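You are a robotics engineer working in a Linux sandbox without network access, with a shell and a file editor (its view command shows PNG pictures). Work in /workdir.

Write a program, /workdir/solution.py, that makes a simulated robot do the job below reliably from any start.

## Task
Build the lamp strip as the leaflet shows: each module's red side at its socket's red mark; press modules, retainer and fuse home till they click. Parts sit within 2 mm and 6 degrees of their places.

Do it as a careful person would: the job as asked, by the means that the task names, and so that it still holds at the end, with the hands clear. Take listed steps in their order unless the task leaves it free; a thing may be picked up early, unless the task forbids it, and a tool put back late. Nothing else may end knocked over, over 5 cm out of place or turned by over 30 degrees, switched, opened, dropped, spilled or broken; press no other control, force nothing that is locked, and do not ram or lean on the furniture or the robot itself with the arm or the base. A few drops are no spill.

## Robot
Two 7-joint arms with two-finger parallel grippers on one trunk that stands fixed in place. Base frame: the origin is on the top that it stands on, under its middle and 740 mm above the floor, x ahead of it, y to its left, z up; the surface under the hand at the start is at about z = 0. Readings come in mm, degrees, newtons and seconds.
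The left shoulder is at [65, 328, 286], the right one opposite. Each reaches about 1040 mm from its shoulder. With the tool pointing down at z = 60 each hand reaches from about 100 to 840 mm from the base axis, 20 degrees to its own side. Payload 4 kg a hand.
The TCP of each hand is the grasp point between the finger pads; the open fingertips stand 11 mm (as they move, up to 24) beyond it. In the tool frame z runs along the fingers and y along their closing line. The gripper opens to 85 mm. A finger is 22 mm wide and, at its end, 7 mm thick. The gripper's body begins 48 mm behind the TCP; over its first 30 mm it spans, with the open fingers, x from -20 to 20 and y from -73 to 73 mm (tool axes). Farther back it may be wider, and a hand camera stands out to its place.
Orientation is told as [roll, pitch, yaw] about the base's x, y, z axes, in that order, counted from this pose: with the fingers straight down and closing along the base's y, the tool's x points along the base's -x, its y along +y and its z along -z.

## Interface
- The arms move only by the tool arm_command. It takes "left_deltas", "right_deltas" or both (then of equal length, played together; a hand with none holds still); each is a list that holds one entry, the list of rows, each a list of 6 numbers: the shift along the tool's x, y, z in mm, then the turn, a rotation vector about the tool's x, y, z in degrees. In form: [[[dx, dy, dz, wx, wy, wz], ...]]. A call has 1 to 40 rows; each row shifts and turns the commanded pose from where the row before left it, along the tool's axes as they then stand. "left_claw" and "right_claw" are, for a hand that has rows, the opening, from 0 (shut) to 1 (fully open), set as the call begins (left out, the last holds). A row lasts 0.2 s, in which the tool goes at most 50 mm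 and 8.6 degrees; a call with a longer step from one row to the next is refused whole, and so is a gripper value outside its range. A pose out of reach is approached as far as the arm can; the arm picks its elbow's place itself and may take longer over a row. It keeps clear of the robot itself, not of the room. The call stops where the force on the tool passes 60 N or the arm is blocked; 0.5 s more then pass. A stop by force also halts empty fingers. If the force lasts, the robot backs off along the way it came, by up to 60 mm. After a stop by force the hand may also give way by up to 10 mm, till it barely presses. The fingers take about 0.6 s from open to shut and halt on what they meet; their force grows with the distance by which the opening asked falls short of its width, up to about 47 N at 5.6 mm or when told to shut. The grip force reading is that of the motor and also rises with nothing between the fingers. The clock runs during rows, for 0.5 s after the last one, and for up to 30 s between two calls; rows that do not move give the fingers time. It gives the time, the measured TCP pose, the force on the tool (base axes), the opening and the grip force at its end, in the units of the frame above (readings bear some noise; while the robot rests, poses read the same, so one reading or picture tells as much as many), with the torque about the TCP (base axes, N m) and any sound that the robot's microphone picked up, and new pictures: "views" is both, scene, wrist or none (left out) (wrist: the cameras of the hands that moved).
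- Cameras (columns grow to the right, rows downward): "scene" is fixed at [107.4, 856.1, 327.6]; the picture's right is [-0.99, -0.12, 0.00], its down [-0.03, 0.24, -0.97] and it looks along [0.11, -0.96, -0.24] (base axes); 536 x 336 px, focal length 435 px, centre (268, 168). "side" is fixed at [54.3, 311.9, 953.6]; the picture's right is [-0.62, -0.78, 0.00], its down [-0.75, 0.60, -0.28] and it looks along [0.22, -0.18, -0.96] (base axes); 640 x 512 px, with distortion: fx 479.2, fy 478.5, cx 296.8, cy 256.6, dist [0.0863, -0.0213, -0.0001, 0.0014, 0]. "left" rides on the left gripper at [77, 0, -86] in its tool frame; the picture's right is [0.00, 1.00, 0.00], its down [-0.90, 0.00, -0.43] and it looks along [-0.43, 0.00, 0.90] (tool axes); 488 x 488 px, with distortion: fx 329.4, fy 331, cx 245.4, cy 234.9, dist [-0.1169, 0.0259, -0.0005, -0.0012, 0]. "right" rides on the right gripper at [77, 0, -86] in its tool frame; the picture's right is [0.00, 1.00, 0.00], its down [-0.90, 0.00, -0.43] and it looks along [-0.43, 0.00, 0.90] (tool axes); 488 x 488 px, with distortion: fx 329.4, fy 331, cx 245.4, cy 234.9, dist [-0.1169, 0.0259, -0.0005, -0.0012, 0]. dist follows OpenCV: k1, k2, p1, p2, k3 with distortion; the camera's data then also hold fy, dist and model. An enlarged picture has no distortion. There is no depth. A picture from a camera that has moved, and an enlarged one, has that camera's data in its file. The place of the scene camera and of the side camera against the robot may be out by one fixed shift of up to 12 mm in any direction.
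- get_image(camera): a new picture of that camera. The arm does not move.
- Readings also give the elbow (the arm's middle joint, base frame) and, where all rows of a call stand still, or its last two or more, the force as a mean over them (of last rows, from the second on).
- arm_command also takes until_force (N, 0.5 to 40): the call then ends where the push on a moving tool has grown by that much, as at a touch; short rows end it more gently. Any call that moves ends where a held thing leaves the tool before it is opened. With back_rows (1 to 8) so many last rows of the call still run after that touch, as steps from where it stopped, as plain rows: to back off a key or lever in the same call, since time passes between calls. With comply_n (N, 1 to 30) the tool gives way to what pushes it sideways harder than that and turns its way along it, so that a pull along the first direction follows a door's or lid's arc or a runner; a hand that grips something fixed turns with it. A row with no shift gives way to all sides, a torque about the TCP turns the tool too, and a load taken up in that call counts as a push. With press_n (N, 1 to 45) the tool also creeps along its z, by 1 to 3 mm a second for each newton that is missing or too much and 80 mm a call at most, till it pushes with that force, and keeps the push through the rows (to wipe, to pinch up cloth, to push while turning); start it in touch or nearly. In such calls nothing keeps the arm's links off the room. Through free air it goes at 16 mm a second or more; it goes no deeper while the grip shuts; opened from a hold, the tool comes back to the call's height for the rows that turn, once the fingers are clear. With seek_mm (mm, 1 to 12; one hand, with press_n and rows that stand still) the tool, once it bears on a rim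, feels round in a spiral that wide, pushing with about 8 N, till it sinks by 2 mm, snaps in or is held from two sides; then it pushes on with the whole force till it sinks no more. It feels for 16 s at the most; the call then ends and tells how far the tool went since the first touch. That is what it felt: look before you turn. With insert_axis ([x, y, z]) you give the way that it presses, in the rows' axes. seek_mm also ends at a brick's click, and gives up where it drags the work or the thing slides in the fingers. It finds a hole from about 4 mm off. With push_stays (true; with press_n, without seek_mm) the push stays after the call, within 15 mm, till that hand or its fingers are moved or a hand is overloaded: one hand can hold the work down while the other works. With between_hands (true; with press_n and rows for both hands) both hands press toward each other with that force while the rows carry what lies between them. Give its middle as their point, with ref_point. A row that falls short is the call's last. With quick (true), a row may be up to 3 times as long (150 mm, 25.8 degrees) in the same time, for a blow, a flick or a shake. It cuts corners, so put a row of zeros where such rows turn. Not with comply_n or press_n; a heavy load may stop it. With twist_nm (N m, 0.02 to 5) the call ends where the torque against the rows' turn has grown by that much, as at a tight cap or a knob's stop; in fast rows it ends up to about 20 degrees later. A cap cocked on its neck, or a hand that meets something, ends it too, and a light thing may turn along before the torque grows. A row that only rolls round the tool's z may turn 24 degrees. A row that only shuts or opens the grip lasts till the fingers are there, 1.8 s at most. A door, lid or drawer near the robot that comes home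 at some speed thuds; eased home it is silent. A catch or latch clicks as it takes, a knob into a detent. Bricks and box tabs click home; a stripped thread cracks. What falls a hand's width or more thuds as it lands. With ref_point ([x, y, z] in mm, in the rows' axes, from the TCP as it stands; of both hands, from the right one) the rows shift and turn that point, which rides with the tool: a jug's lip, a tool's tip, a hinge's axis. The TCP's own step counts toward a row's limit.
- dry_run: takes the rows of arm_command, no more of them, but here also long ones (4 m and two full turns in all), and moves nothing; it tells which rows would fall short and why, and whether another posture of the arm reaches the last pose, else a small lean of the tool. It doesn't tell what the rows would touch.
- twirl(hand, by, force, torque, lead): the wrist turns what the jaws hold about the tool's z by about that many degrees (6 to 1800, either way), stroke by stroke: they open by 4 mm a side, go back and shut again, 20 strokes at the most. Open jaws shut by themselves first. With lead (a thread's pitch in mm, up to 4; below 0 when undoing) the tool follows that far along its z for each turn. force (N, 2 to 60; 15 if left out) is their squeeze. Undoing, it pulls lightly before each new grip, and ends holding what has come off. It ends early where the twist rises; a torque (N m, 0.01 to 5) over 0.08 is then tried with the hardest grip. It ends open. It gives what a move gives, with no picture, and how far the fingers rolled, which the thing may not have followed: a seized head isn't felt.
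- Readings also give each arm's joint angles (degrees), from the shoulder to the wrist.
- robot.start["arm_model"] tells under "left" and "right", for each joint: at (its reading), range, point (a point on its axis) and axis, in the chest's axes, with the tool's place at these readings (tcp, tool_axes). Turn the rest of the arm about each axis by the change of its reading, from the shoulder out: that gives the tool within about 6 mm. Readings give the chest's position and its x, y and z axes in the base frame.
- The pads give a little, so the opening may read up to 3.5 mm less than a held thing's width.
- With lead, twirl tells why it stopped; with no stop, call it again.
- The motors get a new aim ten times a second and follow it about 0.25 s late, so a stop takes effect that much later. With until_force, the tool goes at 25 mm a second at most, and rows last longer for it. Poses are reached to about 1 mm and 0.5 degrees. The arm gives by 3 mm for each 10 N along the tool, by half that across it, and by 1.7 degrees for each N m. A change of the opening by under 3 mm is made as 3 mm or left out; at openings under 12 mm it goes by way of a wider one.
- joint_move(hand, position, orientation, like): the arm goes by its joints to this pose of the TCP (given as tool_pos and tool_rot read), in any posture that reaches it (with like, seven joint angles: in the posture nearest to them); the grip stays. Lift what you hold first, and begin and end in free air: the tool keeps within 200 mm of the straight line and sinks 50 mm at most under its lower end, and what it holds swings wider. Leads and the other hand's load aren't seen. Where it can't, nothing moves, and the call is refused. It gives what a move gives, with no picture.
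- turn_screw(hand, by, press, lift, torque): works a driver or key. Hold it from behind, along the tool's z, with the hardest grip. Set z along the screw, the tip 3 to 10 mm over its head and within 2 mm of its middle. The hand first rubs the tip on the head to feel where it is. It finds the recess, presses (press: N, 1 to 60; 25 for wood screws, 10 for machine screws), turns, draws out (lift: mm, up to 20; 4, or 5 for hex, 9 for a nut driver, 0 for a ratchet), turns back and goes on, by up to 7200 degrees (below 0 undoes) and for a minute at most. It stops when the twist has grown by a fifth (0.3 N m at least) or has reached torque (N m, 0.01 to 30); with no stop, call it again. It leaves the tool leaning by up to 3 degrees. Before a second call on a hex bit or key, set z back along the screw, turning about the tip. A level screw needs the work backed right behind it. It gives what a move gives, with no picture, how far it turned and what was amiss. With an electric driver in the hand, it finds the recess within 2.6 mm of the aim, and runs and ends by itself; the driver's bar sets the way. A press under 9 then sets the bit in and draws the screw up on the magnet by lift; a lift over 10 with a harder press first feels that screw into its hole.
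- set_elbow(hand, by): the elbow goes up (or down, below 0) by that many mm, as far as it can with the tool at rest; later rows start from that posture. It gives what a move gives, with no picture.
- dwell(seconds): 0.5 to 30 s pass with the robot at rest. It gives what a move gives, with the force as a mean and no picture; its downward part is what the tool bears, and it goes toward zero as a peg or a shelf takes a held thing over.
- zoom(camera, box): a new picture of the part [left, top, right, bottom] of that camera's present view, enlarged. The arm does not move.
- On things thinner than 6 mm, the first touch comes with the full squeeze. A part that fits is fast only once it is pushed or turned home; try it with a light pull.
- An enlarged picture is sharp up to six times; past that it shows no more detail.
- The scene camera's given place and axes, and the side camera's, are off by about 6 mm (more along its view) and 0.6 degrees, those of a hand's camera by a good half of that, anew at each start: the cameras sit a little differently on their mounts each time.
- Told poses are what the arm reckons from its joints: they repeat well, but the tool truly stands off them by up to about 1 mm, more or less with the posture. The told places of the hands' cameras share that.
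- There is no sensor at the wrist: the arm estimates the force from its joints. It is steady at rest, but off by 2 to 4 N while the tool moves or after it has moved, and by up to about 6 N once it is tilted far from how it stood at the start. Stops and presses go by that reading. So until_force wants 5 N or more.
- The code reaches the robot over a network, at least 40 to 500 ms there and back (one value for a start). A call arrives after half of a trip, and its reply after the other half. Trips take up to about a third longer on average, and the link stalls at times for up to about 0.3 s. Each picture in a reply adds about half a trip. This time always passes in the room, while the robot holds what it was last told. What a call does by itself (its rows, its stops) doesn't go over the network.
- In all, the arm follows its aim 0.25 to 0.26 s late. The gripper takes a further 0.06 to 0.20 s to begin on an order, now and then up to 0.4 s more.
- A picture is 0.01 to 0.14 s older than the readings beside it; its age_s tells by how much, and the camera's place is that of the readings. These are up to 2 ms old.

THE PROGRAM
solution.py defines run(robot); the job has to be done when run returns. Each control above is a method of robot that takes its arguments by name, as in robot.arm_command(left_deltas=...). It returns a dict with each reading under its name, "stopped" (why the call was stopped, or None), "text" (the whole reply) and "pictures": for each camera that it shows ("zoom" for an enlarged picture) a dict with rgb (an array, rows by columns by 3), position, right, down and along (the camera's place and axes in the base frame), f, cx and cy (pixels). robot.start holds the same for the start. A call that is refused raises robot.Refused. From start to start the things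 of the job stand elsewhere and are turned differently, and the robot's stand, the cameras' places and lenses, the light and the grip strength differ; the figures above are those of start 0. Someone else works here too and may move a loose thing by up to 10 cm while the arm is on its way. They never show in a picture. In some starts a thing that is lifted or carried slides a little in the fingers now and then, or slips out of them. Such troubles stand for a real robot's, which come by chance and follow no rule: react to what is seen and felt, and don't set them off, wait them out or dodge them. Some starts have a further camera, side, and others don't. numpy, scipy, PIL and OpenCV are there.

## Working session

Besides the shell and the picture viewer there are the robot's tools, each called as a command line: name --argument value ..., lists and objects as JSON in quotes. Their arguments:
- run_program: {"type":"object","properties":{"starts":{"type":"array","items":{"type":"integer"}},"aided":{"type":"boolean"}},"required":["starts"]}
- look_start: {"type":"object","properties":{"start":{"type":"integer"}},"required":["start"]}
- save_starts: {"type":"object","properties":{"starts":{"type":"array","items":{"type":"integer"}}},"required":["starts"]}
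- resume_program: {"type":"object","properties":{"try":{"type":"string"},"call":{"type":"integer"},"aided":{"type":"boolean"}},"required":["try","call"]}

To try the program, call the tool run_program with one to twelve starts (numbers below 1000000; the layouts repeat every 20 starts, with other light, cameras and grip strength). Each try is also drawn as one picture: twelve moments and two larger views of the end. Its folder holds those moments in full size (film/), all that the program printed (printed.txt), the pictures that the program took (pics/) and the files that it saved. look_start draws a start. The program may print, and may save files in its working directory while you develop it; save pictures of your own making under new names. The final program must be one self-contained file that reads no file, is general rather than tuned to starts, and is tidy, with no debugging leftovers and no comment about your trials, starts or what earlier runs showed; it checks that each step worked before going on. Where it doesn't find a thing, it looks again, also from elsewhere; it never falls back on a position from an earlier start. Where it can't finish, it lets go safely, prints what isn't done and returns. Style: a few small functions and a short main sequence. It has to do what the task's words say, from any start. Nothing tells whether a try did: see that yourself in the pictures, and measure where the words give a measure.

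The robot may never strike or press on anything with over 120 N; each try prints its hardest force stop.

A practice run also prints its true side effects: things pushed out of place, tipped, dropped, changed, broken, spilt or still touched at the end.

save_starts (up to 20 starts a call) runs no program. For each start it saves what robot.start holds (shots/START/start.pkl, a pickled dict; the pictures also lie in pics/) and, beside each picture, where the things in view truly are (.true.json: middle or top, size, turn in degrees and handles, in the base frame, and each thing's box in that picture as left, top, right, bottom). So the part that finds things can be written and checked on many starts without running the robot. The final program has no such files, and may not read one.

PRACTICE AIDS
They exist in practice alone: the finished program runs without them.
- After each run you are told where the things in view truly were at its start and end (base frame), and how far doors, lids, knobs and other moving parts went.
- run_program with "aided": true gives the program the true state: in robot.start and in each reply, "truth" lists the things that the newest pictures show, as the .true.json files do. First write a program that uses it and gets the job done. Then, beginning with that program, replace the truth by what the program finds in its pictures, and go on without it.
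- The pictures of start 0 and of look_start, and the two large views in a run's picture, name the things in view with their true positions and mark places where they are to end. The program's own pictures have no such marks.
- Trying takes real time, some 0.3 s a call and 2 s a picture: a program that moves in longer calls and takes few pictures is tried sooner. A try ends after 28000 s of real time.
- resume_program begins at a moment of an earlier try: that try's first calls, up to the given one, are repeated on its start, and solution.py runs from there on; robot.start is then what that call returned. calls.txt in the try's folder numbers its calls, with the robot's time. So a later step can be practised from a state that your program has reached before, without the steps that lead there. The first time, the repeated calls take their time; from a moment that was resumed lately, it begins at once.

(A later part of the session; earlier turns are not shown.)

```bash
cd /workdir; cat > /tmp/a.py <<'E'
import pickle, json, glob, numpy as np
for s in range(20):
    st=pickle.load(open(f'shots/{s}/start.pkl','rb'))
    if s==0:
        for k,v in st.items():
            if k not in('pictures',): print(k, v)
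        print({c:{k:(v if k!='rgb' else v.shape) for k,v in p.items()} for c,p in st['pictures'].items()})
    print('=====',s, st['left_tool_pos'], st['right_tool_pos'], st['left_tool_rot'], st['right_tool_rot'], st['chest position'], list(st['pictures']), [p['rgb'].shape for p in st['pictures'].values()], [round(p['f']) for p in st['pictures'].values()])
    th={}
    for f in glob.glob(f'shots/{s}/pics/*.true.json'):
        for t in json.load(open(f))['things']:
            th[(t['name'],tuple(t.get('centre',[])))]=t
    for k in sorted(th):
        t=th[k]; print('  ',t['name'],t.get('centre'),t.get('size'),t.get('yaw'),t.get('tilt'),t.get('foot_top_z'))
E
python3 /tmp/a.py
```

```text
stopped None
text clock: 0.0
left_tool_pos: [410.7, 356.7, 315.3]
left_tool_rot: [0.0, -0.1, 0.1]
left_contact_force: [0.0, 0.0, 0.0]
left_wrist_torque: [0.0, 0.0, 0.0]
left_finger_gap: 85.3
left_grasp_force: 0.1
left_joint angles: [114.3, -40.3, 75.4, 99.7, 38.8, 91.8, 138.2]
left_elbow: [179.1, 569.0, 610.9]
right_tool_pos: [375.1, -27.5, 298.9]
right_tool_rot: [0.0, 0.0, 0.0]
right_contact_force: [0.0, 0.0, 0.0]
right_wrist_torque: [0.0, 0.0, 0.0]
right_finger_gap: 85.3
right_grasp_force: 0.1
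right_joint angles: [40.2, 18.5, -4.8, 85.8, 1.6, 75.8, 134.9]
right_elbow: [165.1, -248.1, 685.0]
chest position: [-0.2, -0.0, 285.9]
chest axes: [[1.0, 0.0, 0.0], [0.0, 1.0, 0.0], [0.0, 0.0, 1.0]]
clock 0.0
left_tool_pos [410.7, 356.7, 315.3]
left_tool_rot [0.0, -0.1, 0.1]
left_contact_force [0.0, 0.0, 0.0]
left_wrist_torque [0.0, 0.0, 0.0]
left_finger_gap 85.3
left_grasp_force 0.1
left_joint angles [114.3, -40.3, 75.4, 99.7, 38.8, 91.8, 138.2]
left_elbow [179.1, 569.0, 610.9]
right_tool_pos [375.1, -27.5, 298.9]
right_tool_rot [0.0, 0.0, 0.0]
right_contact_force [0.0, 0.0, 0.0]
right_wrist_torque [0.0, 0.0, 0.0]
right_finger_gap 85.3
right_grasp_force 0.1
right_joint angles [40.2, 18.5, -4.8, 85.8, 1.6, 75.8, 134.9]
right_elbow [165.1, -248.1, 685.0]
chest position [-0.2, -0.0, 285.9]
chest axes [[1.0, 0.0, 0.0], [0.0, 1.0, 0.0], [0.0, 0.0, 1.0]]
arm_model {'left': {'at': [114.3, -40.26, 75.4, 99.68, 38.82, 91.79, 138.21], 'range': [[-175.0, 175.0], [-126.0, 126.0], [-175.0, 175.0], [2.0, 145.0], [-175.0, 175.0], [-117.0, 117.0], [-175.0, 175.0]], 'point': [[60.0, 330.0, -128.3], [64.9, 327.8, 0.0], [126.7, 449.1, 160.6], [179.2, 569.4, 325.1], [331.4, 427.2, 335.8], [410.4, 356.7, 339.2], [410.6, 356.7, 171.8]], 'axis': [[0.0, 0.0, -1.0], [0.9114, -0.4116, 0.0], [0.266, 0.589, 0.7631], [0.5337, 0.5693, -0.6254], [0.7466, -0.6645, 0.0323], [0.6648, 0.747, 0.0014], [0.0017, 0.0004, -1.0]], 'slides': [False, False, False, False, False, False, False], 'tcp': [410.8, 356.7, 29.7], 'tool_axes': [[-1.0, -0.0022, -0.0017], [-0.0022, 1.0, 0.0004], [0.0017, 0.0004, -1.0]]}, 'right': {'at': [40.21, 18.47, -4.81, 85.78, 1.56, 75.8, 134.86], 'range': [[-175.0, 175.0], [-126.0, 126.0], [-175.0, 175.0], [2.0, 145.0], [-175.0, 175.0], [-117.0, 117.0], [-175.0, 175.0]], 'point': [[60.0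, -330.0, -128.3], [63.5, -334.1, 0.0], [118.5, -295.9, 199.6], [164.9, -248.4, 399.3], [302.9, -100.6, 348.4], [375.2, -27.6, 322.4], [375.1, -27.5, 155.0]], 'axis': [[0.0, 0.0, 1.0], [-0.6456, 0.7637, 0.0], [-0.242, -0.2045, -0.9485], [-0.7041, 0.7096, 0.0266], [-0.6836, -0.6874, 0.2451], [-0.709, 0.7052, 0.0002], [0.0001, -0.0003, 1.0]], 'slides': [False, False, False, False, False, False, False], 'tcp': [375.1, -27.4, 12.9], 'tool_axes': [[-1.0, -0.0003, 0.0001], [-0.0003, 1.0, 0.0003], [-0.0001, 0.0003, -1.0]]}}
{'scene': {'position': array([107.4, 856.1, 327.6]), 'right': array([-0.993 , -0.1179,  0.    ]), 'down': array([-0.0282,  0.2372, -0.9711]), 'along': array([ 0.1145, -0.9643, -0.2389]), 'f': 434.8, 'cx': 268.0, 'cy': 168.0, 'age_s': 0.124, 'rgb': (336, 536, 3)}, 'right': {'position': array([298.5, -26.4, 384.2]), 'right': array([-0.003 ,  1.    ,  0.0011]), 'down': array([0.9019, 0.0022, 0.4318]), 'along': array([ 0.4318,  0.0023, -0.9019]), 'f': 329.4, 'cx': 245.4, 'cy': 234.9, 'fy': 331.0, 'dist': array([-0.1169,  0.0259, -0.0005, -0.0012,  0.    ]), 'model': 'radial', 'age_s': 0.118, 'rgb': (488, 488, 3)}, 'left': {'position': array([333.8, 357.2, 401.8]), 'right': array([-0.0048,  1.    ,  0.0015]), 'down': array([0.9014, 0.0037, 0.4331]), 'along': array([ 0.4331,  0.0035, -0.9014]), 'f': 329.4, 'cx': 245.4, 'cy': 234.9, 'fy': 331.0, 'dist': array([-0.1169,  0.0259, -0.0005, -0.0012,  0.    ]), 'model': 'radial', 'age_s': 0.134, 'rgb': (488, 488, 3)}, 'side': {'position': array([ 54.3, 311.9, 953.6]), 'right': array([-0.6229, -0.7823,  0.    ]), 'down': array([-0.7506,  0.5977, -0.2817]), 'along': array([ 0.2204, -0.1755, -0.9595]), 'f': 479.2, 'cx': 296.8, 'cy': 256.6, 'fy': 478.5, 'dist': array([ 0.0863, -0.0213, -0.0001,  0.0014,  0.    ]), 'model':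 'radial', 'age_s': 0.118, 'rgb': (512, 640, 3)}}
===== 0 [410.7, 356.7, 315.3] [375.1, -27.5, 298.9] [0.0, -0.1, 0.1] [0.0, 0.0, 0.0] [-0.2, -0.0, 285.9] ['scene', 'right', 'left', 'side'] [(336, 536, 3), (488, 488, 3), (488, 488, 3), (512, 640, 3)] [435, 329, 329, 479]
   beige work t-shirt [325.0, 686.0, 41.0] None None None None
   black lens retainer [365.0, 90.0, 22.0] [214.0, 40.0, 8.0] -90.0 0 [18.0, 26.0]
   finned heat sink [245.0, 90.0, 40.0] [260.0, 72.0, 68.0] -90.0 0 [6.0, 74.0]
   frosted lens [209.0, -243.0, 19.0] [27.0, 27.0, 25.0] 52.0 0 [6.0, 31.0]
   frosted lens [381.0, -147.0, 19.0] [27.0, 27.0, 25.0] 8.0 0 [6.0, 31.0]
   frosted lens [426.0, -9.0, 19.0] [27.0, 27.0, 25.0] -58.0 0 [6.0, 31.0]
   lamp strip kit board [305.0, 90.0, 10.0] [700.0, 300.0, 19.0] -90.0 0 [0.0, 19.0]
   lamp strip leaflet [586.0, 71.0, 133.0] [420.0, 193.0, 265.0] -89.0 0 [0.0, 265.0]
   white lamp module [170.0, 295.0, 16.0] [30.0, 30.0, 20.0] 132.0 0 [6.0, 27.0]
   white lamp module [288.0, 364.0, 16.0] [30.0, 30.0, 20.0] 86.0 0 [6.0, 27.0]
   white lamp module [385.0, 285.0, 16.0] [30.0, 30.0, 20.0] -154.0 0 [6.0, 27.0]
   yellow blade fuse [443.0, -118.0, 11.0] [9.0, 29.0, 32.0] 47.0 90 [6.0, 15.0]
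===== 1 [546.5, 484.0, 258.8] [454.0, -74.9, 336.2] [0.0, 0.0, 0.0] [0.1, -0.1, -0.1] [-0.1, 0.1, 285.8] ['scene', 'right', 'left', 'side'] [(336, 536, 3), (488, 488, 3), (488, 488, 3), (512, 640, 3)] [462, 329, 329, 503]
   beige work t-shirt [375.0, 736.0, 41.0] None None None None
   black lens retainer [415.0, 140.0, 22.0] [214.0, 40.0, 8.0] -90.0 0 [18.0, 26.0]
   finned heat sink [295.0, 140.0, 40.0] [260.0, 72.0, 68.0] -90.0 0 [6.0, 74.0]
   frosted lens [174.0, 34.0, 13.0] [27.0, 27.0, 25.0] 3.0 0 [0.0, 25.0]
   frosted lens [296.0, -45.0, 19.0] [27.0, 27.0, 25.0] 41.0 0 [6.0, 31.0]
   frosted lens [348.0, -132.0, 19.0] [27.0, 27.0, 25.0] -90.0 0 [6.0, 31.0]
   lamp strip kit board [355.0, 140.0, 10.0] [700.0, 300.0, 19.0] -90.0 0 [0.0, 19.0]
   lamp strip leaflet [631.0, 94.0, 133.0] [420.0, 193.0, 265.0] -90.0 0 [0.0, 265.0]
   white lamp module [230.0, 253.0, 16.0] [30.0, 30.0, 20.0] -179.0 0 [6.0, 27.0]
   white lamp module [357.0, 385.0, 16.0] [30.0, 30.0, 20.0] -93.0 0 [6.0, 27.0]
   white lamp module [443.0, 343.0, 16.0] [30.0, 30.0, 20.0] 67.0 0 [6.0, 27.0]
   yellow blade fuse [486.0, -81.0, 11.0] [9.0, 29.0, 32.0] 63.0 90 [6.0, 15.0]
===== 2 [464.7, 282.6, 324.9] [450.0, -93.2, 295.0] [0.0, -0.1, 0.1] [0.0, 0.0, 0.0] [-0.2, 0.1, 285.8] ['scene', 'right', 'left', 'side'] [(336, 536, 3), (488, 488, 3), (488, 488, 3), (512, 640, 3)] [439, 329, 329, 539]
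   black lens retainer [365.0, 90.0, 22.0] [214.0, 40.0, 8.0] -90.0 0 [18.0, 26.0]
   finned heat sink [245.0, 90.0, 40.0] [260.0, 72.0, 68.0] -90.0 0 [6.0, 74.0]
   frosted lens [54.0, -94.0, 13.0] [27.0, 27.0, 25.0] -40.0 0 [0.0, 25.0]
   frosted lens [303.0, -190.0, 19.0] [27.0, 27.0, 25.0] 178.0 0 [6.0, 31.0]
   frosted lens [309.0, 172.0, 19.0] [27.0, 27.0, 25.0] -167.0 0 [6.0, 31.0]
   lamp strip kit board [305.0, 90.0, 10.0] [700.0, 300.0, 19.0] -90.0 0 [0.0, 19.0]
   lamp strip leaflet [589.0, 103.0, 133.0] [420.0, 193.0, 265.0] -90.0 0 [0.0, 265.0]
   white lamp module [174.0, 193.0, 16.0] [30.0, 30.0, 20.0] 85.0 0 [6.0, 27.0]
   white lamp module [210.0, 323.0, 16.0] [30.0, 30.0, 20.0] -124.0 0 [6.0, 27.0]
   white lamp module [355.0, 307.0, 16.0] [30.0, 30.0, 20.0] -58.0 0 [6.0, 27.0]
   yellow blade fuse [399.0, -100.0, 11.0] [9.0, 29.0, 32.0] -86.0 90 [6.0, 15.0]
===== 3 [470.2, 273.5, 265.5] [444.9, -116.9, 283.2] [0.1, 0.0, 0.0] [0.0, 0.0, 0.0] [-0.0, -0.1, 285.8] ['scene', 'right', 'left', 'side'] [(336, 536, 3), (488, 488, 3), (488, 488, 3), (512, 640, 3)] [452, 329, 329, 475]
   beige work t-shirt [375.0, 636.0, 41.0] None None None None
   black lens retainer [417.0, 53.0, 22.0] [214.0, 40.0, 8.0] -89.0 0 [18.0, 26.0]
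   finned heat sink [297.0, 51.0, 40.0] [260.0, 72.0, 68.0] -89.0 0 [6.0, 74.0]
   frosted lens [267.0, -249.0, 19.0] [27.0, 27.0, 25.0] -157.0 0 [6.0, 31.0]
   frosted lens [335.0, -157.0, 19.0] [27.0, 27.0, 25.0] -15.0 0 [6.0, 31.0]
   frosted lens [400.0, -233.0, 19.0] [27.0, 27.0, 25.0] 166.0 0 [6.0, 31.0]
   lamp strip kit board [357.0, 52.0, 10.0] [700.0, 300.0, 19.0] -89.0 0 [0.0, 19.0]
   lamp strip leaflet [625.0, 40.0, 133.0] [420.0, 193.0, 265.0] -90.0 0 [0.0, 265.0]
   white lamp module [230.0, 308.0, 16.0] [30.0, 30.0, 20.0] 99.0 0 [6.0, 27.0]
   white lamp module [291.0, 329.0, 16.0] [30.0, 30.0, 20.0] 177.0 0 [6.0, 27.0]
   white lamp module [412.0, 207.0, 16.0] [30.0, 30.0, 20.0] -19.0 0 [6.0, 27.0]
   yellow blade fuse [488.0, -138.0, 11.0] [9.0, 29.0, 32.0] 134.0 90 [6.0, 15.0]
===== 4 [417.0, 194.3, 286.9] [430.6, -160.6, 359.7] [0.1, 0.0, 0.0] [0.0, 0.0, 0.0] [-0.0, 0.2, 285.7] ['scene', 'right', 'left', 'side'] [(336, 536, 3), (488, 488, 3), (488, 488, 3), (512, 640, 3)] [462, 329, 329, 578]
   black lens retainer [415.0, 40.0, 22.0] [214.0, 40.0, 8.0] -90.0 0 [18.0, 26.0]
   finned heat sink [295.0, 40.0, 40.0] [260.0, 72.0, 68.0] -90.0 0 [6.0, 74.0]
   frosted lens [165.0, 93.0, 13.0] [27.0, 27.0, 25.0] -177.0 0 [0.0, 25.0]
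   frosted lens [292.0, -189.0, 19.0] [27.0, 27.0, 25.0] 165.0 0 [6.0, 31.0]
   frosted lens [475.0, -35.0, 19.0] [27.0, 27.0, 25.0] -3.0 0 [6.0, 31.0]
   lamp strip kit board [355.0, 40.0, 10.0] [700.0, 300.0, 19.0] -90.0 0 [0.0, 19.0]
   lamp strip leaflet [632.0, -10.0, 133.0] [420.0, 193.0, 265.0] -88.0 0 [0.0, 265.0]
   white lamp module [216.0, 134.0, 16.0] [30.0, 30.0, 20.0] -93.0 0 [6.0, 27.0]
   white lamp module [254.0, 240.0, 16.0] [30.0, 30.0, 20.0] -133.0 0 [6.0, 27.0]
   white lamp module [433.0, 188.0, 16.0] [30.0, 30.0, 20.0] 127.0 0 [6.0, 27.0]
   yellow blade fuse [418.0, -103.0, 11.0] [9.0, 29.0, 32.0] 101.0 90 [6.0, 15.0]
===== 5 [391.4, 241.7, 365.8] [440.7, -130.6, 309.9] [-0.1, -0.1, 0.1] [0.0, 0.1, 0.0] [0.1, 0.0, 285.8] ['scene', 'right', 'left', 'side'] [(336, 536, 3), (488, 488, 3), (488, 488, 3), (512, 640, 3)] [426, 329, 329, 545]
   black lens retainer [415.0, 40.0, 22.0] [214.0, 40.0, 8.0] -90.0 0 [18.0, 26.0]
   finned heat sink [315.0, 41.0, 40.0] [260.0, 72.0, 68.0] 81.0 0 [6.0, 74.0]
   frosted lens [194.0, -35.0, 13.0] [27.0, 27.0, 25.0] 129.0 0 [0.0, 25.0]
   frosted lens [328.0, -203.0, 19.0] [27.0, 27.0, 25.0] 29.0 0 [6.0, 31.0]
   frosted lens [477.0, -16.0, 19.0] [27.0, 27.0, 25.0] 93.0 0 [6.0, 31.0]
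   lamp strip kit board [355.0, 40.0, 10.0] [700.0, 300.0, 19.0] -90.0 0 [0.0, 19.0]
   lamp strip leaflet [631.0, 109.0, 133.0] [420.0, 193.0, 265.0] -92.0 0 [0.0, 265.0]
   white lamp module [196.0, 184.0, 14.0] [30.0, 30.0, 20.0] 81.0 15 [0.0, 29.0]
   white lamp module [291.0, 326.0, 16.0] [30.0, 30.0, 20.0] -167.0 0 [6.0, 27.0]
   white lamp module [343.0, 214.0, 16.0] [30.0, 30.0, 20.0] -141.0 0 [6.0, 27.0]
   yellow blade fuse [479.0, -125.0, 11.0] [9.0, 29.0, 32.0] 140.0 90 [6.0, 15.0]
===== 6 [484.6, 376.3, 265.2] [445.5, -112.5, 290.5] [0.0, -0.2, -0.2] [0.1, 0.0, 0.0] [0.0, -0.0, 285.9] ['scene', 'right', 'left', 'side'] [(336, 536, 3), (488, 488, 3), (488, 488, 3), (512, 640, 3)] [462, 329, 329, 460]
   beige work t-shirt [375.0, 686.0, 41.0] None None None None
   black lens retainer [420.0, 96.0, 22.0] [214.0, 40.0, 8.0] -90.0 0 [18.0, 26.0]
   finned heat sink [300.0, 95.0, 40.0] [260.0, 72.0, 68.0] -90.0 0 [6.0, 74.0]
   frosted lens [161.0, 157.0, 13.0] [27.0, 27.0, 25.0] -49.0 0 [0.0, 25.0]
   frosted lens [306.0, -208.0, 19.0] [27.0, 27.0, 25.0] 142.0 0 [6.0, 31.0]
   frosted lens [466.0, -126.0, 19.0] [27.0, 27.0, 25.0] -176.0 0 [6.0, 31.0]
   lamp strip kit board [360.0, 96.0, 10.0] [700.0, 300.0, 19.0] -90.0 0 [0.0, 19.0]
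   lamp strip leaflet [627.0, 92.0, 133.0] [420.0, 193.0, 265.0] -89.0 0 [0.0, 265.0]
   white lamp module [206.0, 233.0, 16.0] [30.0, 30.0, 20.0] 150.0 18 [0.0, 32.0]
   white lamp module [263.0, 349.0, 16.0] [30.0, 30.0, 20.0] 115.0 0 [6.0, 27.0]
   white lamp module [370.0, 174.0, 16.0] [30.0, 30.0, 20.0] -98.0 0 [6.0, 27.0]
   yellow blade fuse [364.0, 65.0, 11.0] [9.0, 29.0, 32.0] 27.0 90 [6.0, 15.0]
===== 7 [461.2, 393.7, 354.0] [442.2, -123.6, 259.8] [0.0, -0.1, 0.0] [0.0, 0.0, 0.1] [-0.0, 0.1, 286.0] ['scene', 'right', 'left', 'side'] [(336, 536, 3), (488, 488, 3), (488, 488, 3), (512, 640, 3)] [459, 329, 329, 574]
   beige work t-shirt [325.0, 686.0, 41.0] None None None None
   black lens retainer [365.0, 90.0, 22.0] [214.0, 40.0, 8.0] -90.0 0 [18.0, 26.0]
   finned heat sink [245.0, 90.0, 40.0] [260.0, 72.0, 68.0] -90.0 0 [6.0, 74.0]
   frosted lens [178.0, -47.0, 19.0] [27.0, 27.0, 25.0] -140.0 0 [6.0, 31.0]
   frosted lens [384.0, -168.0, 19.0] [27.0, 27.0, 25.0] 109.0 0 [6.0, 31.0]
   frosted lens [424.0, 55.0, 19.0] [27.0, 27.0, 25.0] 87.0 0 [6.0, 31.0]
   lamp strip kit board [305.0, 90.0, 10.0] [700.0, 300.0, 19.0] -90.0 0 [0.0, 19.0]
   lamp strip leaflet [582.0, 77.0, 133.0] [420.0, 193.0, 265.0] -89.0 0 [0.0, 265.0]
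   white lamp module [160.0, 206.0, 16.0] [30.0, 30.0, 20.0] -141.0 0 [6.0, 27.0]
   white lamp module [291.0, 364.0, 16.0] [30.0, 30.0, 20.0] 41.0 0 [6.0, 27.0]
   white lamp module [358.0, 254.0, 16.0] [30.0, 30.0, 20.0] -10.0 0 [6.0, 27.0]
   yellow blade fuse [446.0, -68.0, 11.0] [9.0, 29.0, 32.0] -22.0 90 [6.0, 15.0]
===== 8 [439.7, 321.0, 338.9] [376.1, -15.8, 339.6] [-0.1, -0.1, 0.2] [0.0, 0.0, -0.1] [-0.1, 0.2, 285.8] ['scene', 'right', 'left', 'side'] [(336, 536, 3), (488, 488, 3), (488, 488, 3), (512, 640, 3)] [462, 329, 329, 490]
   black lens retainer [415.0, 140.0, 22.0] [214.0, 40.0, 8.0] -90.0 0 [18.0, 26.0]
   finned heat sink [295.0, 140.0, 40.0] [260.0, 72.0, 68.0] -90.0 0 [6.0, 74.0]
   frosted lens [275.0, -89.0, 19.0] [27.0, 27.0, 25.0] 109.0 0 [6.0, 31.0]
   frosted lens [311.0, -207.0, 19.0] [27.0, 27.0, 25.0] 63.0 0 [6.0, 31.0]
   frosted lens [470.0, 38.0, 19.0] [27.0, 27.0, 25.0] 42.0 0 [6.0, 31.0]
   lamp strip kit board [355.0, 140.0, 10.0] [700.0, 300.0, 19.0] -90.0 0 [0.0, 19.0]
   lamp strip leaflet [628.0, 119.0, 133.0] [420.0, 193.0, 265.0] -88.0 0 [0.0, 265.0]
   white lamp module [197.0, 338.0, 14.0] [30.0, 30.0, 20.0] -83.0 16 [0.0, 29.0]
   white lamp module [362.0, 422.0, 16.0] [30.0, 30.0, 20.0] -124.0 0 [6.0, 27.0]
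   white lamp module [410.0, 296.0, 16.0] [30.0, 30.0, 20.0] -38.0 0 [6.0, 27.0]
   yellow blade fuse [464.0, -70.0, 11.0] [9.0, 29.0, 32.0] 62.0 90 [6.0, 15.0]
===== 9 [410.4, 207.4, 353.0] [430.6, -161.5, 328.5] [0.0, -0.1, 0.0] [0.0, 0.0, -0.1] [-0.0, 0.0, 285.8] ['scene', 'right', 'left', 'side'] [(336, 536, 3), (488, 488, 3), (488, 488, 3), (512, 640, 3)] [450, 329, 329, 518]
   black lens retainer [415.0, -10.0, 22.0] [214.0, 40.0, 8.0] -90.0 0 [18.0, 26.0]
   finned heat sink [295.0, -10.0, 40.0] [260.0, 72.0, 68.0] -90.0 0 [6.0, 74.0]
   frosted lens [153.0, -117.0, 13.0] [27.0, 27.0, 25.0] -133.0 0 [0.0, 25.0]
   frosted lens [370.0, -309.0, 19.0] [27.0, 27.0, 25.0] 101.0 0 [6.0, 31.0]
   frosted lens [483.0, -188.0, 19.0] [27.0, 27.0, 25.0] 47.0 0 [6.0, 31.0]
   lamp strip kit board [355.0, -10.0, 10.0] [700.0, 300.0, 19.0] -90.0 0 [0.0, 19.0]
   lamp strip leaflet [620.0, -13.0, 133.0] [420.0, 193.0, 265.0] -89.0 0 [0.0, 265.0]
   white lamp module [221.0, 199.0, 16.0] [30.0, 30.0, 20.0] 102.0 0 [6.0, 27.0]
   white lamp module [286.0, 232.0, 16.0] [30.0, 30.0, 20.0] -109.0 0 [6.0, 27.0]
   white lamp module [425.0, 200.0, 16.0] [30.0, 30.0, 20.0] 128.0 0 [6.0, 27.0]
   yellow blade fuse [472.0, -68.0, 11.0] [9.0, 29.0, 32.0] 149.0 90 [6.0, 15.0]
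===== 10 [400.7, 225.0, 359.5] [450.0, -96.4, 297.5] [-0.1, 0.1, -0.1] [0.0, 0.0, 0.0] [0.0, -0.1, 285.6] ['scene', 'right', 'left', 'side'] [(336, 536, 3), (488, 488, 3), (488, 488, 3), (512, 640, 3)] [446, 329, 329, 557]
   black lens retainer [415.0, 40.0, 22.0] [214.0, 40.0, 8.0] -90.0 0 [18.0, 26.0]
   finned heat sink [295.0, 40.0, 40.0] [260.0, 72.0, 68.0] -90.0 0 [6.0, 74.0]
   frosted lens [212.0, 7.0, 19.0] [27.0, 27.0, 25.0] 55.0 0 [6.0, 31.0]
   frosted lens [454.0, -240.0, 19.0] [27.0, 27.0, 25.0] 171.0 0 [6.0, 31.0]
   frosted lens [492.0, -82.0, 19.0] [27.0, 27.0, 25.0] -21.0 0 [6.0, 31.0]
   lamp strip kit board [355.0, 40.0, 10.0] [700.0, 300.0, 19.0] -90.0 0 [0.0, 19.0]
   lamp strip leaflet [629.0, 27.0, 133.0] [420.0, 193.0, 265.0] -90.0 0 [0.0, 265.0]
   white lamp module [242.0, 218.0, 16.0] [30.0, 30.0, 20.0] -108.0 0 [6.0, 27.0]
   white lamp module [313.0, 273.0, 16.0] [30.0, 30.0, 20.0] 10.0 0 [6.0, 27.0]
   white lamp module [418.0, 197.0, 16.0] [30.0, 30.0, 20.0] -139.0 0 [6.0, 27.0]
   yellow blade fuse [469.0, 23.0, 11.0] [9.0, 29.0, 32.0] 34.0 90 [6.0, 15.0]
===== 11 [509.4, 320.3, 273.2] [429.9, -163.1, 308.7] [-0.1, -0.1, 0.2] [0.0, 0.0, 0.0] [0.1, 0.2, 285.7] ['scene', 'right', 'left', 'side'] [(336, 536, 3), (488, 488, 3), (488, 488, 3), (512, 640, 3)] [441, 329, 329, 666]
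   beige work t-shirt [375.0, 636.0, 41.0] None None None None
   black lens retainer [415.0, 40.0, 22.0] [214.0, 40.0, 8.0] -90.0 0 [18.0, 26.0]
   finned heat sink [295.0, 40.0, 40.0] [260.0, 72.0, 68.0] -90.0 0 [6.0, 74.0]
   frosted lens [236.0, -258.0, 19.0] [27.0, 27.0, 25.0] -135.0 0 [6.0, 31.0]
   frosted lens [320.0, -182.0, 19.0] [27.0, 27.0, 25.0] 88.0 0 [6.0, 31.0]
   frosted lens [476.0, -193.0, 19.0] [27.0, 27.0, 25.0] 125.0 0 [6.0, 31.0]
   lamp strip kit board [355.0, 40.0, 10.0] [700.0, 300.0, 19.0] -90.0 0 [0.0, 19.0]
   lamp strip leaflet [629.0, 60.0, 133.0] [420.0, 193.0, 265.0] -88.0 0 [0.0, 265.0]
   white lamp module [291.0, 205.0, 16.0] [30.0, 30.0, 20.0] 61.0 0 [6.0, 27.0]
   white lamp module [355.0, 305.0, 16.0] [30.0, 30.0, 20.0] 164.0 0 [6.0, 27.0]
   white lamp module [405.0, 192.0, 16.0] [30.0, 30.0, 20.0] -35.0 0 [6.0, 27.0]
   yellow blade fuse [475.0, -49.0, 11.0] [9.0, 29.0, 32.0] 117.0 90 [6.0, 15.0]
===== 12 [363.5, 96.5, 355.2] [476.4, -333.9, 301.8] [0.0, 0.0, 0.1] [0.1, -0.1, -0.2] [0.0, 0.0, 286.0] ['scene', 'right', 'left', 'side'] [(336, 536, 3), (488, 488, 3), (488, 488, 3), (512, 640, 3)] [431, 329, 329, 719]
   black lens retainer [365.0, -10.0, 22.0] [214.0, 40.0, 8.0] -90.0 0 [18.0, 26.0]
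   finned heat sink [245.0, -10.0, 40.0] [260.0, 72.0, 68.0] -90.0 0 [6.0, 74.0]
   frosted lens [105.0, -125.0, 13.0] [27.0, 27.0, 25.0] -26.0 0 [0.0, 25.0]
   frosted lens [327.0, -159.0, 19.0] [27.0, 27.0, 25.0] -157.0 0 [6.0, 31.0]
   frosted lens [352.0, -308.0, 19.0] [27.0, 27.0, 25.0] 44.0 0 [6.0, 31.0]
   lamp strip kit board [305.0, -10.0, 10.0] [700.0, 300.0, 19.0] -90.0 0 [0.0, 19.0]
   lamp strip leaflet [578.0, -31.0, 133.0] [420.0, 193.0, 265.0] -88.0 0 [0.0, 265.0]
   white lamp module [188.0, 177.0, 16.0] [30.0, 30.0, 20.0] -113.0 0 [6.0, 27.0]
   white lamp module [317.0, 284.0, 16.0] [30.0, 30.0, 20.0] -49.0 0 [6.0, 27.0]
   white lamp module [419.0, 120.0, 16.0] [30.0, 30.0, 20.0] -51.0 0 [6.0, 27.0]
   yellow blade fuse [436.0, -226.0, 11.0] [9.0, 29.0, 32.0] -117.0 90 [6.0, 15.0]
===== 13 [391.0, 242.0, 346.1] [448.0, -103.8, 295.3] [0.0, 0.0, 0.0] [0.0, -0.1, 0.0] [0.0, 0.0, 286.0] ['scene', 'right', 'left', 'side'] [(336, 536, 3), (488, 488, 3), (488, 488, 3), (512, 640, 3)] [433, 329, 329, 693]
   black lens retainer [415.0, 90.0, 22.0] [214.0, 40.0, 8.0] -90.0 0 [18.0, 26.0]
   finned heat sink [295.0, 90.0, 40.0] [260.0, 72.0, 68.0] -90.0 0 [6.0, 74.0]
   frosted lens [135.0, 19.0, 13.0] [27.0, 27.0, 25.0] -10.0 0 [0.0, 25.0]
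   frosted lens [370.0, -56.0, 19.0] [27.0, 27.0, 25.0] -176.0 0 [6.0, 31.0]
   frosted lens [461.0, -160.0, 19.0] [27.0, 27.0, 25.0] -94.0 0 [6.0, 31.0]
   lamp strip kit board [355.0, 90.0, 10.0] [700.0, 300.0, 19.0] -90.0 0 [0.0, 19.0]
   lamp strip leaflet [629.0, 72.0, 133.0] [420.0, 193.0, 265.0] -89.0 0 [0.0, 265.0]
   white lamp module [294.0, 314.0, 16.0] [30.0, 30.0, 20.0] 38.0 0 [6.0, 27.0]
   white lamp module [335.0, 372.0, 16.0] [30.0, 30.0, 20.0] 178.0 0 [6.0, 27.0]
   white lamp module [385.0, 280.0, 16.0] [30.0, 30.0, 20.0] -110.0 0 [6.0, 27.0]
   yellow blade fuse [426.0, -62.0, 11.0] [9.0, 29.0, 32.0] 95.0 90 [6.0, 15.0]
===== 14 [376.6, 462.2, 347.3] [376.3, 7.9, 329.2] [0.0, 0.0, 0.0] [0.0, -0.1, 0.0] [-0.1, -0.0, 285.9] ['scene', 'right', 'left', 'side'] [(336, 536, 3), (488, 488, 3), (488, 488, 3), (512, 640, 3)] [462, 329, 329, 608]
   beige work t-shirt [325.0, 736.0, 41.0] None None None None
   black lens retainer [365.0, 140.0, 22.0] [214.0, 40.0, 8.0] -90.0 0 [18.0, 26.0]
   finned heat sink [245.0, 140.0, 40.0] [260.0, 72.0, 68.0] -90.0 0 [6.0, 74.0]
   frosted lens [166.0, 4.0, 19.0] [27.0, 27.0, 25.0] -84.0 0 [6.0, 31.0]
   frosted lens [246.0, -44.0, 19.0] [27.0, 27.0, 25.0] -78.0 0 [6.0, 31.0]
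   frosted lens [258.0, -206.0, 19.0] [27.0, 27.0, 25.0] -100.0 0 [6.0, 31.0]
   lamp strip kit board [305.0, 140.0, 10.0] [700.0, 300.0, 19.0] -90.0 0 [0.0, 19.0]
   lamp strip leaflet [571.0, 116.0, 133.0] [420.0, 193.0, 265.0] -89.0 0 [0.0, 265.0]
   white lamp module [192.0, 333.0, 16.0] [30.0, 30.0, 20.0] -11.0 0 [6.0, 27.0]
   white lamp module [298.0, 423.0, 16.0] [30.0, 30.0, 20.0] 10.0 0 [6.0, 27.0]
   white lamp module [388.0, 361.0, 16.0] [30.0, 30.0, 20.0] 69.0 0 [6.0, 27.0]
   yellow blade fuse [314.0, 58.0, 11.0] [9.0, 29.0, 32.0] 3.0 90 [6.0, 15.0]
===== 15 [497.5, 537.3, 258.8] [376.2, -2.4, 311.9] [0.0, 0.1, 0.1] [0.1, 0.0, 0.0] [0.1, 0.1, 286.0] ['scene', 'right', 'left', 'side'] [(336, 536, 3), (488, 488, 3), (488, 488, 3), (512, 640, 3)] [462, 329, 329, 540]
   beige work t-shirt [325.0, 736.0, 41.0] None None None None
   black lens retainer [365.0, 140.0, 22.0] [214.0, 40.0, 8.0] -90.0 0 [18.0, 26.0]
   finned heat sink [245.0, 140.0, 40.0] [260.0, 72.0, 68.0] -90.0 0 [6.0, 74.0]
   frosted lens [233.0, -129.0, 19.0] [27.0, 27.0, 25.0] 55.0 0 [6.0, 31.0]
   frosted lens [351.0, -106.0, 19.0] [27.0, 27.0, 25.0] 12.0 0 [6.0, 31.0]
   frosted lens [420.0, -17.0, 19.0] [27.0, 27.0, 25.0] 92.0 0 [6.0, 31.0]
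   lamp strip kit board [305.0, 140.0, 10.0] [700.0, 300.0, 19.0] -90.0 0 [0.0, 19.0]
   lamp strip leaflet [585.0, 148.0, 133.0] [420.0, 193.0, 265.0] -89.0 0 [0.0, 265.0]
   white lamp module [141.0, 303.0, 14.0] [30.0, 30.0, 20.0] 53.0 11 [0.0, 28.0]
   white lamp module [248.0, 439.0, 16.0] [30.0, 30.0, 20.0] -57.0 0 [6.0, 27.0]
   white lamp module [333.0, 282.0, 16.0] [30.0, 30.0, 20.0] -129.0 0 [6.0, 27.0]
   yellow blade fuse [297.0, -8.0, 11.0] [9.0, 29.0, 32.0] 99.0 90 [6.0, 15.0]
===== 16 [468.4, 275.6, 284.1] [429.3, -164.6, 315.2] [0.1, 0.0, 0.0] [0.0, 0.0, 0.0] [-0.0, -0.1, 285.9] ['scene', 'right', 'left', 'side'] [(336, 536, 3), (488, 488, 3), (488, 488, 3), (512, 640, 3)] [431, 329, 329, 517]
   beige work t-shirt [325.0, 586.0, 41.0] None None None None
   black lens retainer [368.0, -4.0, 22.0] [214.0, 40.0, 8.0] -89.0 0 [18.0, 26.0]
   finned heat sink [248.0, -6.0, 40.0] [260.0, 72.0, 68.0] -89.0 0 [6.0, 74.0]
   frosted lens [212.0, -332.0, 19.0] [27.0, 27.0, 25.0] 111.0 0 [6.0, 31.0]
   frosted lens [423.0, -274.0, 19.0] [27.0, 27.0, 25.0] -138.0 0 [6.0, 31.0]
   frosted lens [430.0, -217.0, 19.0] [27.0, 27.0, 25.0] -11.0 0 [6.0, 31.0]
   lamp strip kit board [308.0, -5.0, 10.0] [700.0, 300.0, 19.0] -89.0 0 [0.0, 19.0]
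   lamp strip leaflet [581.0, -21.0, 133.0] [420.0, 193.0, 265.0] -90.0 0 [0.0, 265.0]
   white lamp module [180.0, 231.0, 16.0] [30.0, 30.0, 20.0] 30.0 0 [6.0, 27.0]
   white lamp module [238.0, 259.0, 16.0] [30.0, 30.0, 20.0] -4.0 0 [6.0, 27.0]
   white lamp module [310.0, 162.0, 16.0] [30.0, 30.0, 20.0] -152.0 0 [6.0, 27.0]
   yellow blade fuse [421.0, -40.0, 11.0] [9.0, 29.0, 32.0] -136.0 90 [6.0, 15.0]
===== 17 [455.6, 62.7, 368.3] [377.3, -262.5, 360.3] [0.0, 0.0, 0.0] [0.0, 0.0, 0.0] [0.1, -0.0, 285.6] ['scene', 'right', 'left', 'side'] [(336, 536, 3), (488, 488, 3), (488, 488, 3), (512, 640, 3)] [428, 329, 329, 429]
   black lens retainer [366.0, -68.0, 22.0] [214.0, 40.0, 8.0] -91.0 0 [18.0, 26.0]
   finned heat sink [246.0, -67.0, 40.0] [260.0, 72.0, 68.0] -91.0 0 [6.0, 74.0]
   frosted lens [144.0, -116.0, 13.0] [27.0, 27.0, 25.0] -28.0 0 [0.0, 25.0]
   frosted lens [304.0, -301.0, 19.0] [27.0, 27.0, 25.0] 162.0 0 [6.0, 31.0]
   frosted lens [311.0, -231.0, 19.0] [27.0, 27.0, 25.0] -32.0 0 [6.0, 31.0]
   lamp strip kit board [306.0, -68.0, 10.0] [700.0, 300.0, 19.0] -91.0 0 [0.0, 19.0]
   lamp strip leaflet [582.0, -86.0, 133.0] [420.0, 193.0, 265.0] -92.0 0 [0.0, 265.0]
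   white lamp module [174.0, 48.0, 16.0] [30.0, 30.0, 20.0] -72.0 0 [6.0, 27.0]
   white lamp module [248.0, 202.0, 16.0] [30.0, 30.0, 20.0] -5.0 0 [6.0, 27.0]
   white lamp module [357.0, 73.0, 16.0] [30.0, 30.0, 20.0] -22.0 0 [6.0, 27.0]
   yellow blade fuse [441.0, -163.0, 11.0] [9.0, 29.0, 32.0] -87.0 90 [6.0, 15.0]
===== 18 [446.6, 110.2, 296.6] [459.2, -290.8, 281.6] [0.0, 0.0, -0.1] [0.1, 0.0, -0.1] [0.1, 0.0, 285.8] ['scene', 'right', 'left', 'side'] [(336, 536, 3), (488, 488, 3), (488, 488, 3), (512, 640, 3)] [462, 329, 329, 578]
   black lens retainer [365.0, -10.0, 22.0] [214.0, 40.0, 8.0] -90.0 0 [18.0, 26.0]
   finned heat sink [245.0, -10.0, 40.0] [260.0, 72.0, 68.0] -90.0 0 [6.0, 74.0]
   frosted lens [172.0, -177.0, 19.0] [27.0, 27.0, 25.0] -73.0 0 [6.0, 31.0]
   frosted lens [313.0, -87.0, 19.0] [27.0, 27.0, 25.0] 104.0 0 [6.0, 31.0]
   frosted lens [394.0, -254.0, 19.0] [27.0, 27.0, 25.0] -88.0 0 [6.0, 31.0]
   lamp strip kit board [305.0, -10.0, 10.0] [700.0, 300.0, 19.0] -90.0 0 [0.0, 19.0]
   lamp strip leaflet [582.0, -25.0, 133.0] [420.0, 193.0, 265.0] -91.0 0 [0.0, 265.0]
   white lamp module [223.0, 239.0, 16.0] [30.0, 30.0, 20.0] -166.0 0 [6.0, 27.0]
   white lamp module [289.0, 267.0, 16.0] [30.0, 30.0, 20.0] -38.0 0 [6.0, 27.0]
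   white lamp module [312.0, 116.0, 16.0] [30.0, 30.0, 20.0] -105.0 0 [6.0, 27.0]
   yellow blade fuse [258.0, -197.0, 11.0] [9.0, 29.0, 32.0] -15.0 90 [6.0, 15.0]
===== 19 [379.4, 499.4, 354.8] [453.4, 76.6, 320.7] [0.0, 0.0, 0.0] [0.0, 0.0, -0.1] [0.1, -0.0, 285.7] ['scene', 'right', 'left', 'side'] [(336, 536, 3), (488, 488, 3), (488, 488, 3), (512, 640, 3)] [462, 329, 329, 658]
   beige work t-shirt [325.0, 736.0, 41.0] None None None None
   black lens retainer [365.0, 140.0, 22.0] [214.0, 40.0, 8.0] -90.0 0 [18.0, 26.0]
   finned heat sink [245.0, 140.0, 40.0] [260.0, 72.0, 68.0] -90.0 0 [6.0, 74.0]
   frosted lens [102.0, 132.0, 13.0] [27.0, 27.0, 25.0] -51.0 0 [0.0, 25.0]
   frosted lens [438.0, 11.0, 19.0] [27.0, 27.0, 25.0] 113.0 0 [6.0, 31.0]
   frosted lens [443.0, -103.0, 19.0] [27.0, 27.0, 25.0] 10.0 0 [6.0, 31.0]
   lamp strip kit board [305.0, 140.0, 10.0] [700.0, 300.0, 19.0] -90.0 0 [0.0, 19.0]
   lamp strip leaflet [575.0, 140.0, 133.0] [420.0, 193.0, 265.0] -90.0 0 [0.0, 265.0]
   white lamp module [215.0, 330.0, 16.0] [30.0, 30.0, 20.0] -90.0 0 [6.0, 27.0]
   white lamp module [263.0, 377.0, 16.0] [30.0, 30.0, 20.0] 13.0 0 [6.0, 27.0]
   white lamp module [438.0, 285.0, 16.0] [30.0, 30.0, 20.0] 170.0 0 [6.0, 27.0]
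   yellow blade fuse [303.0, 195.0, 11.0] [9.0, 29.0, 32.0] -8.0 90 [6.0, 15.0]
```

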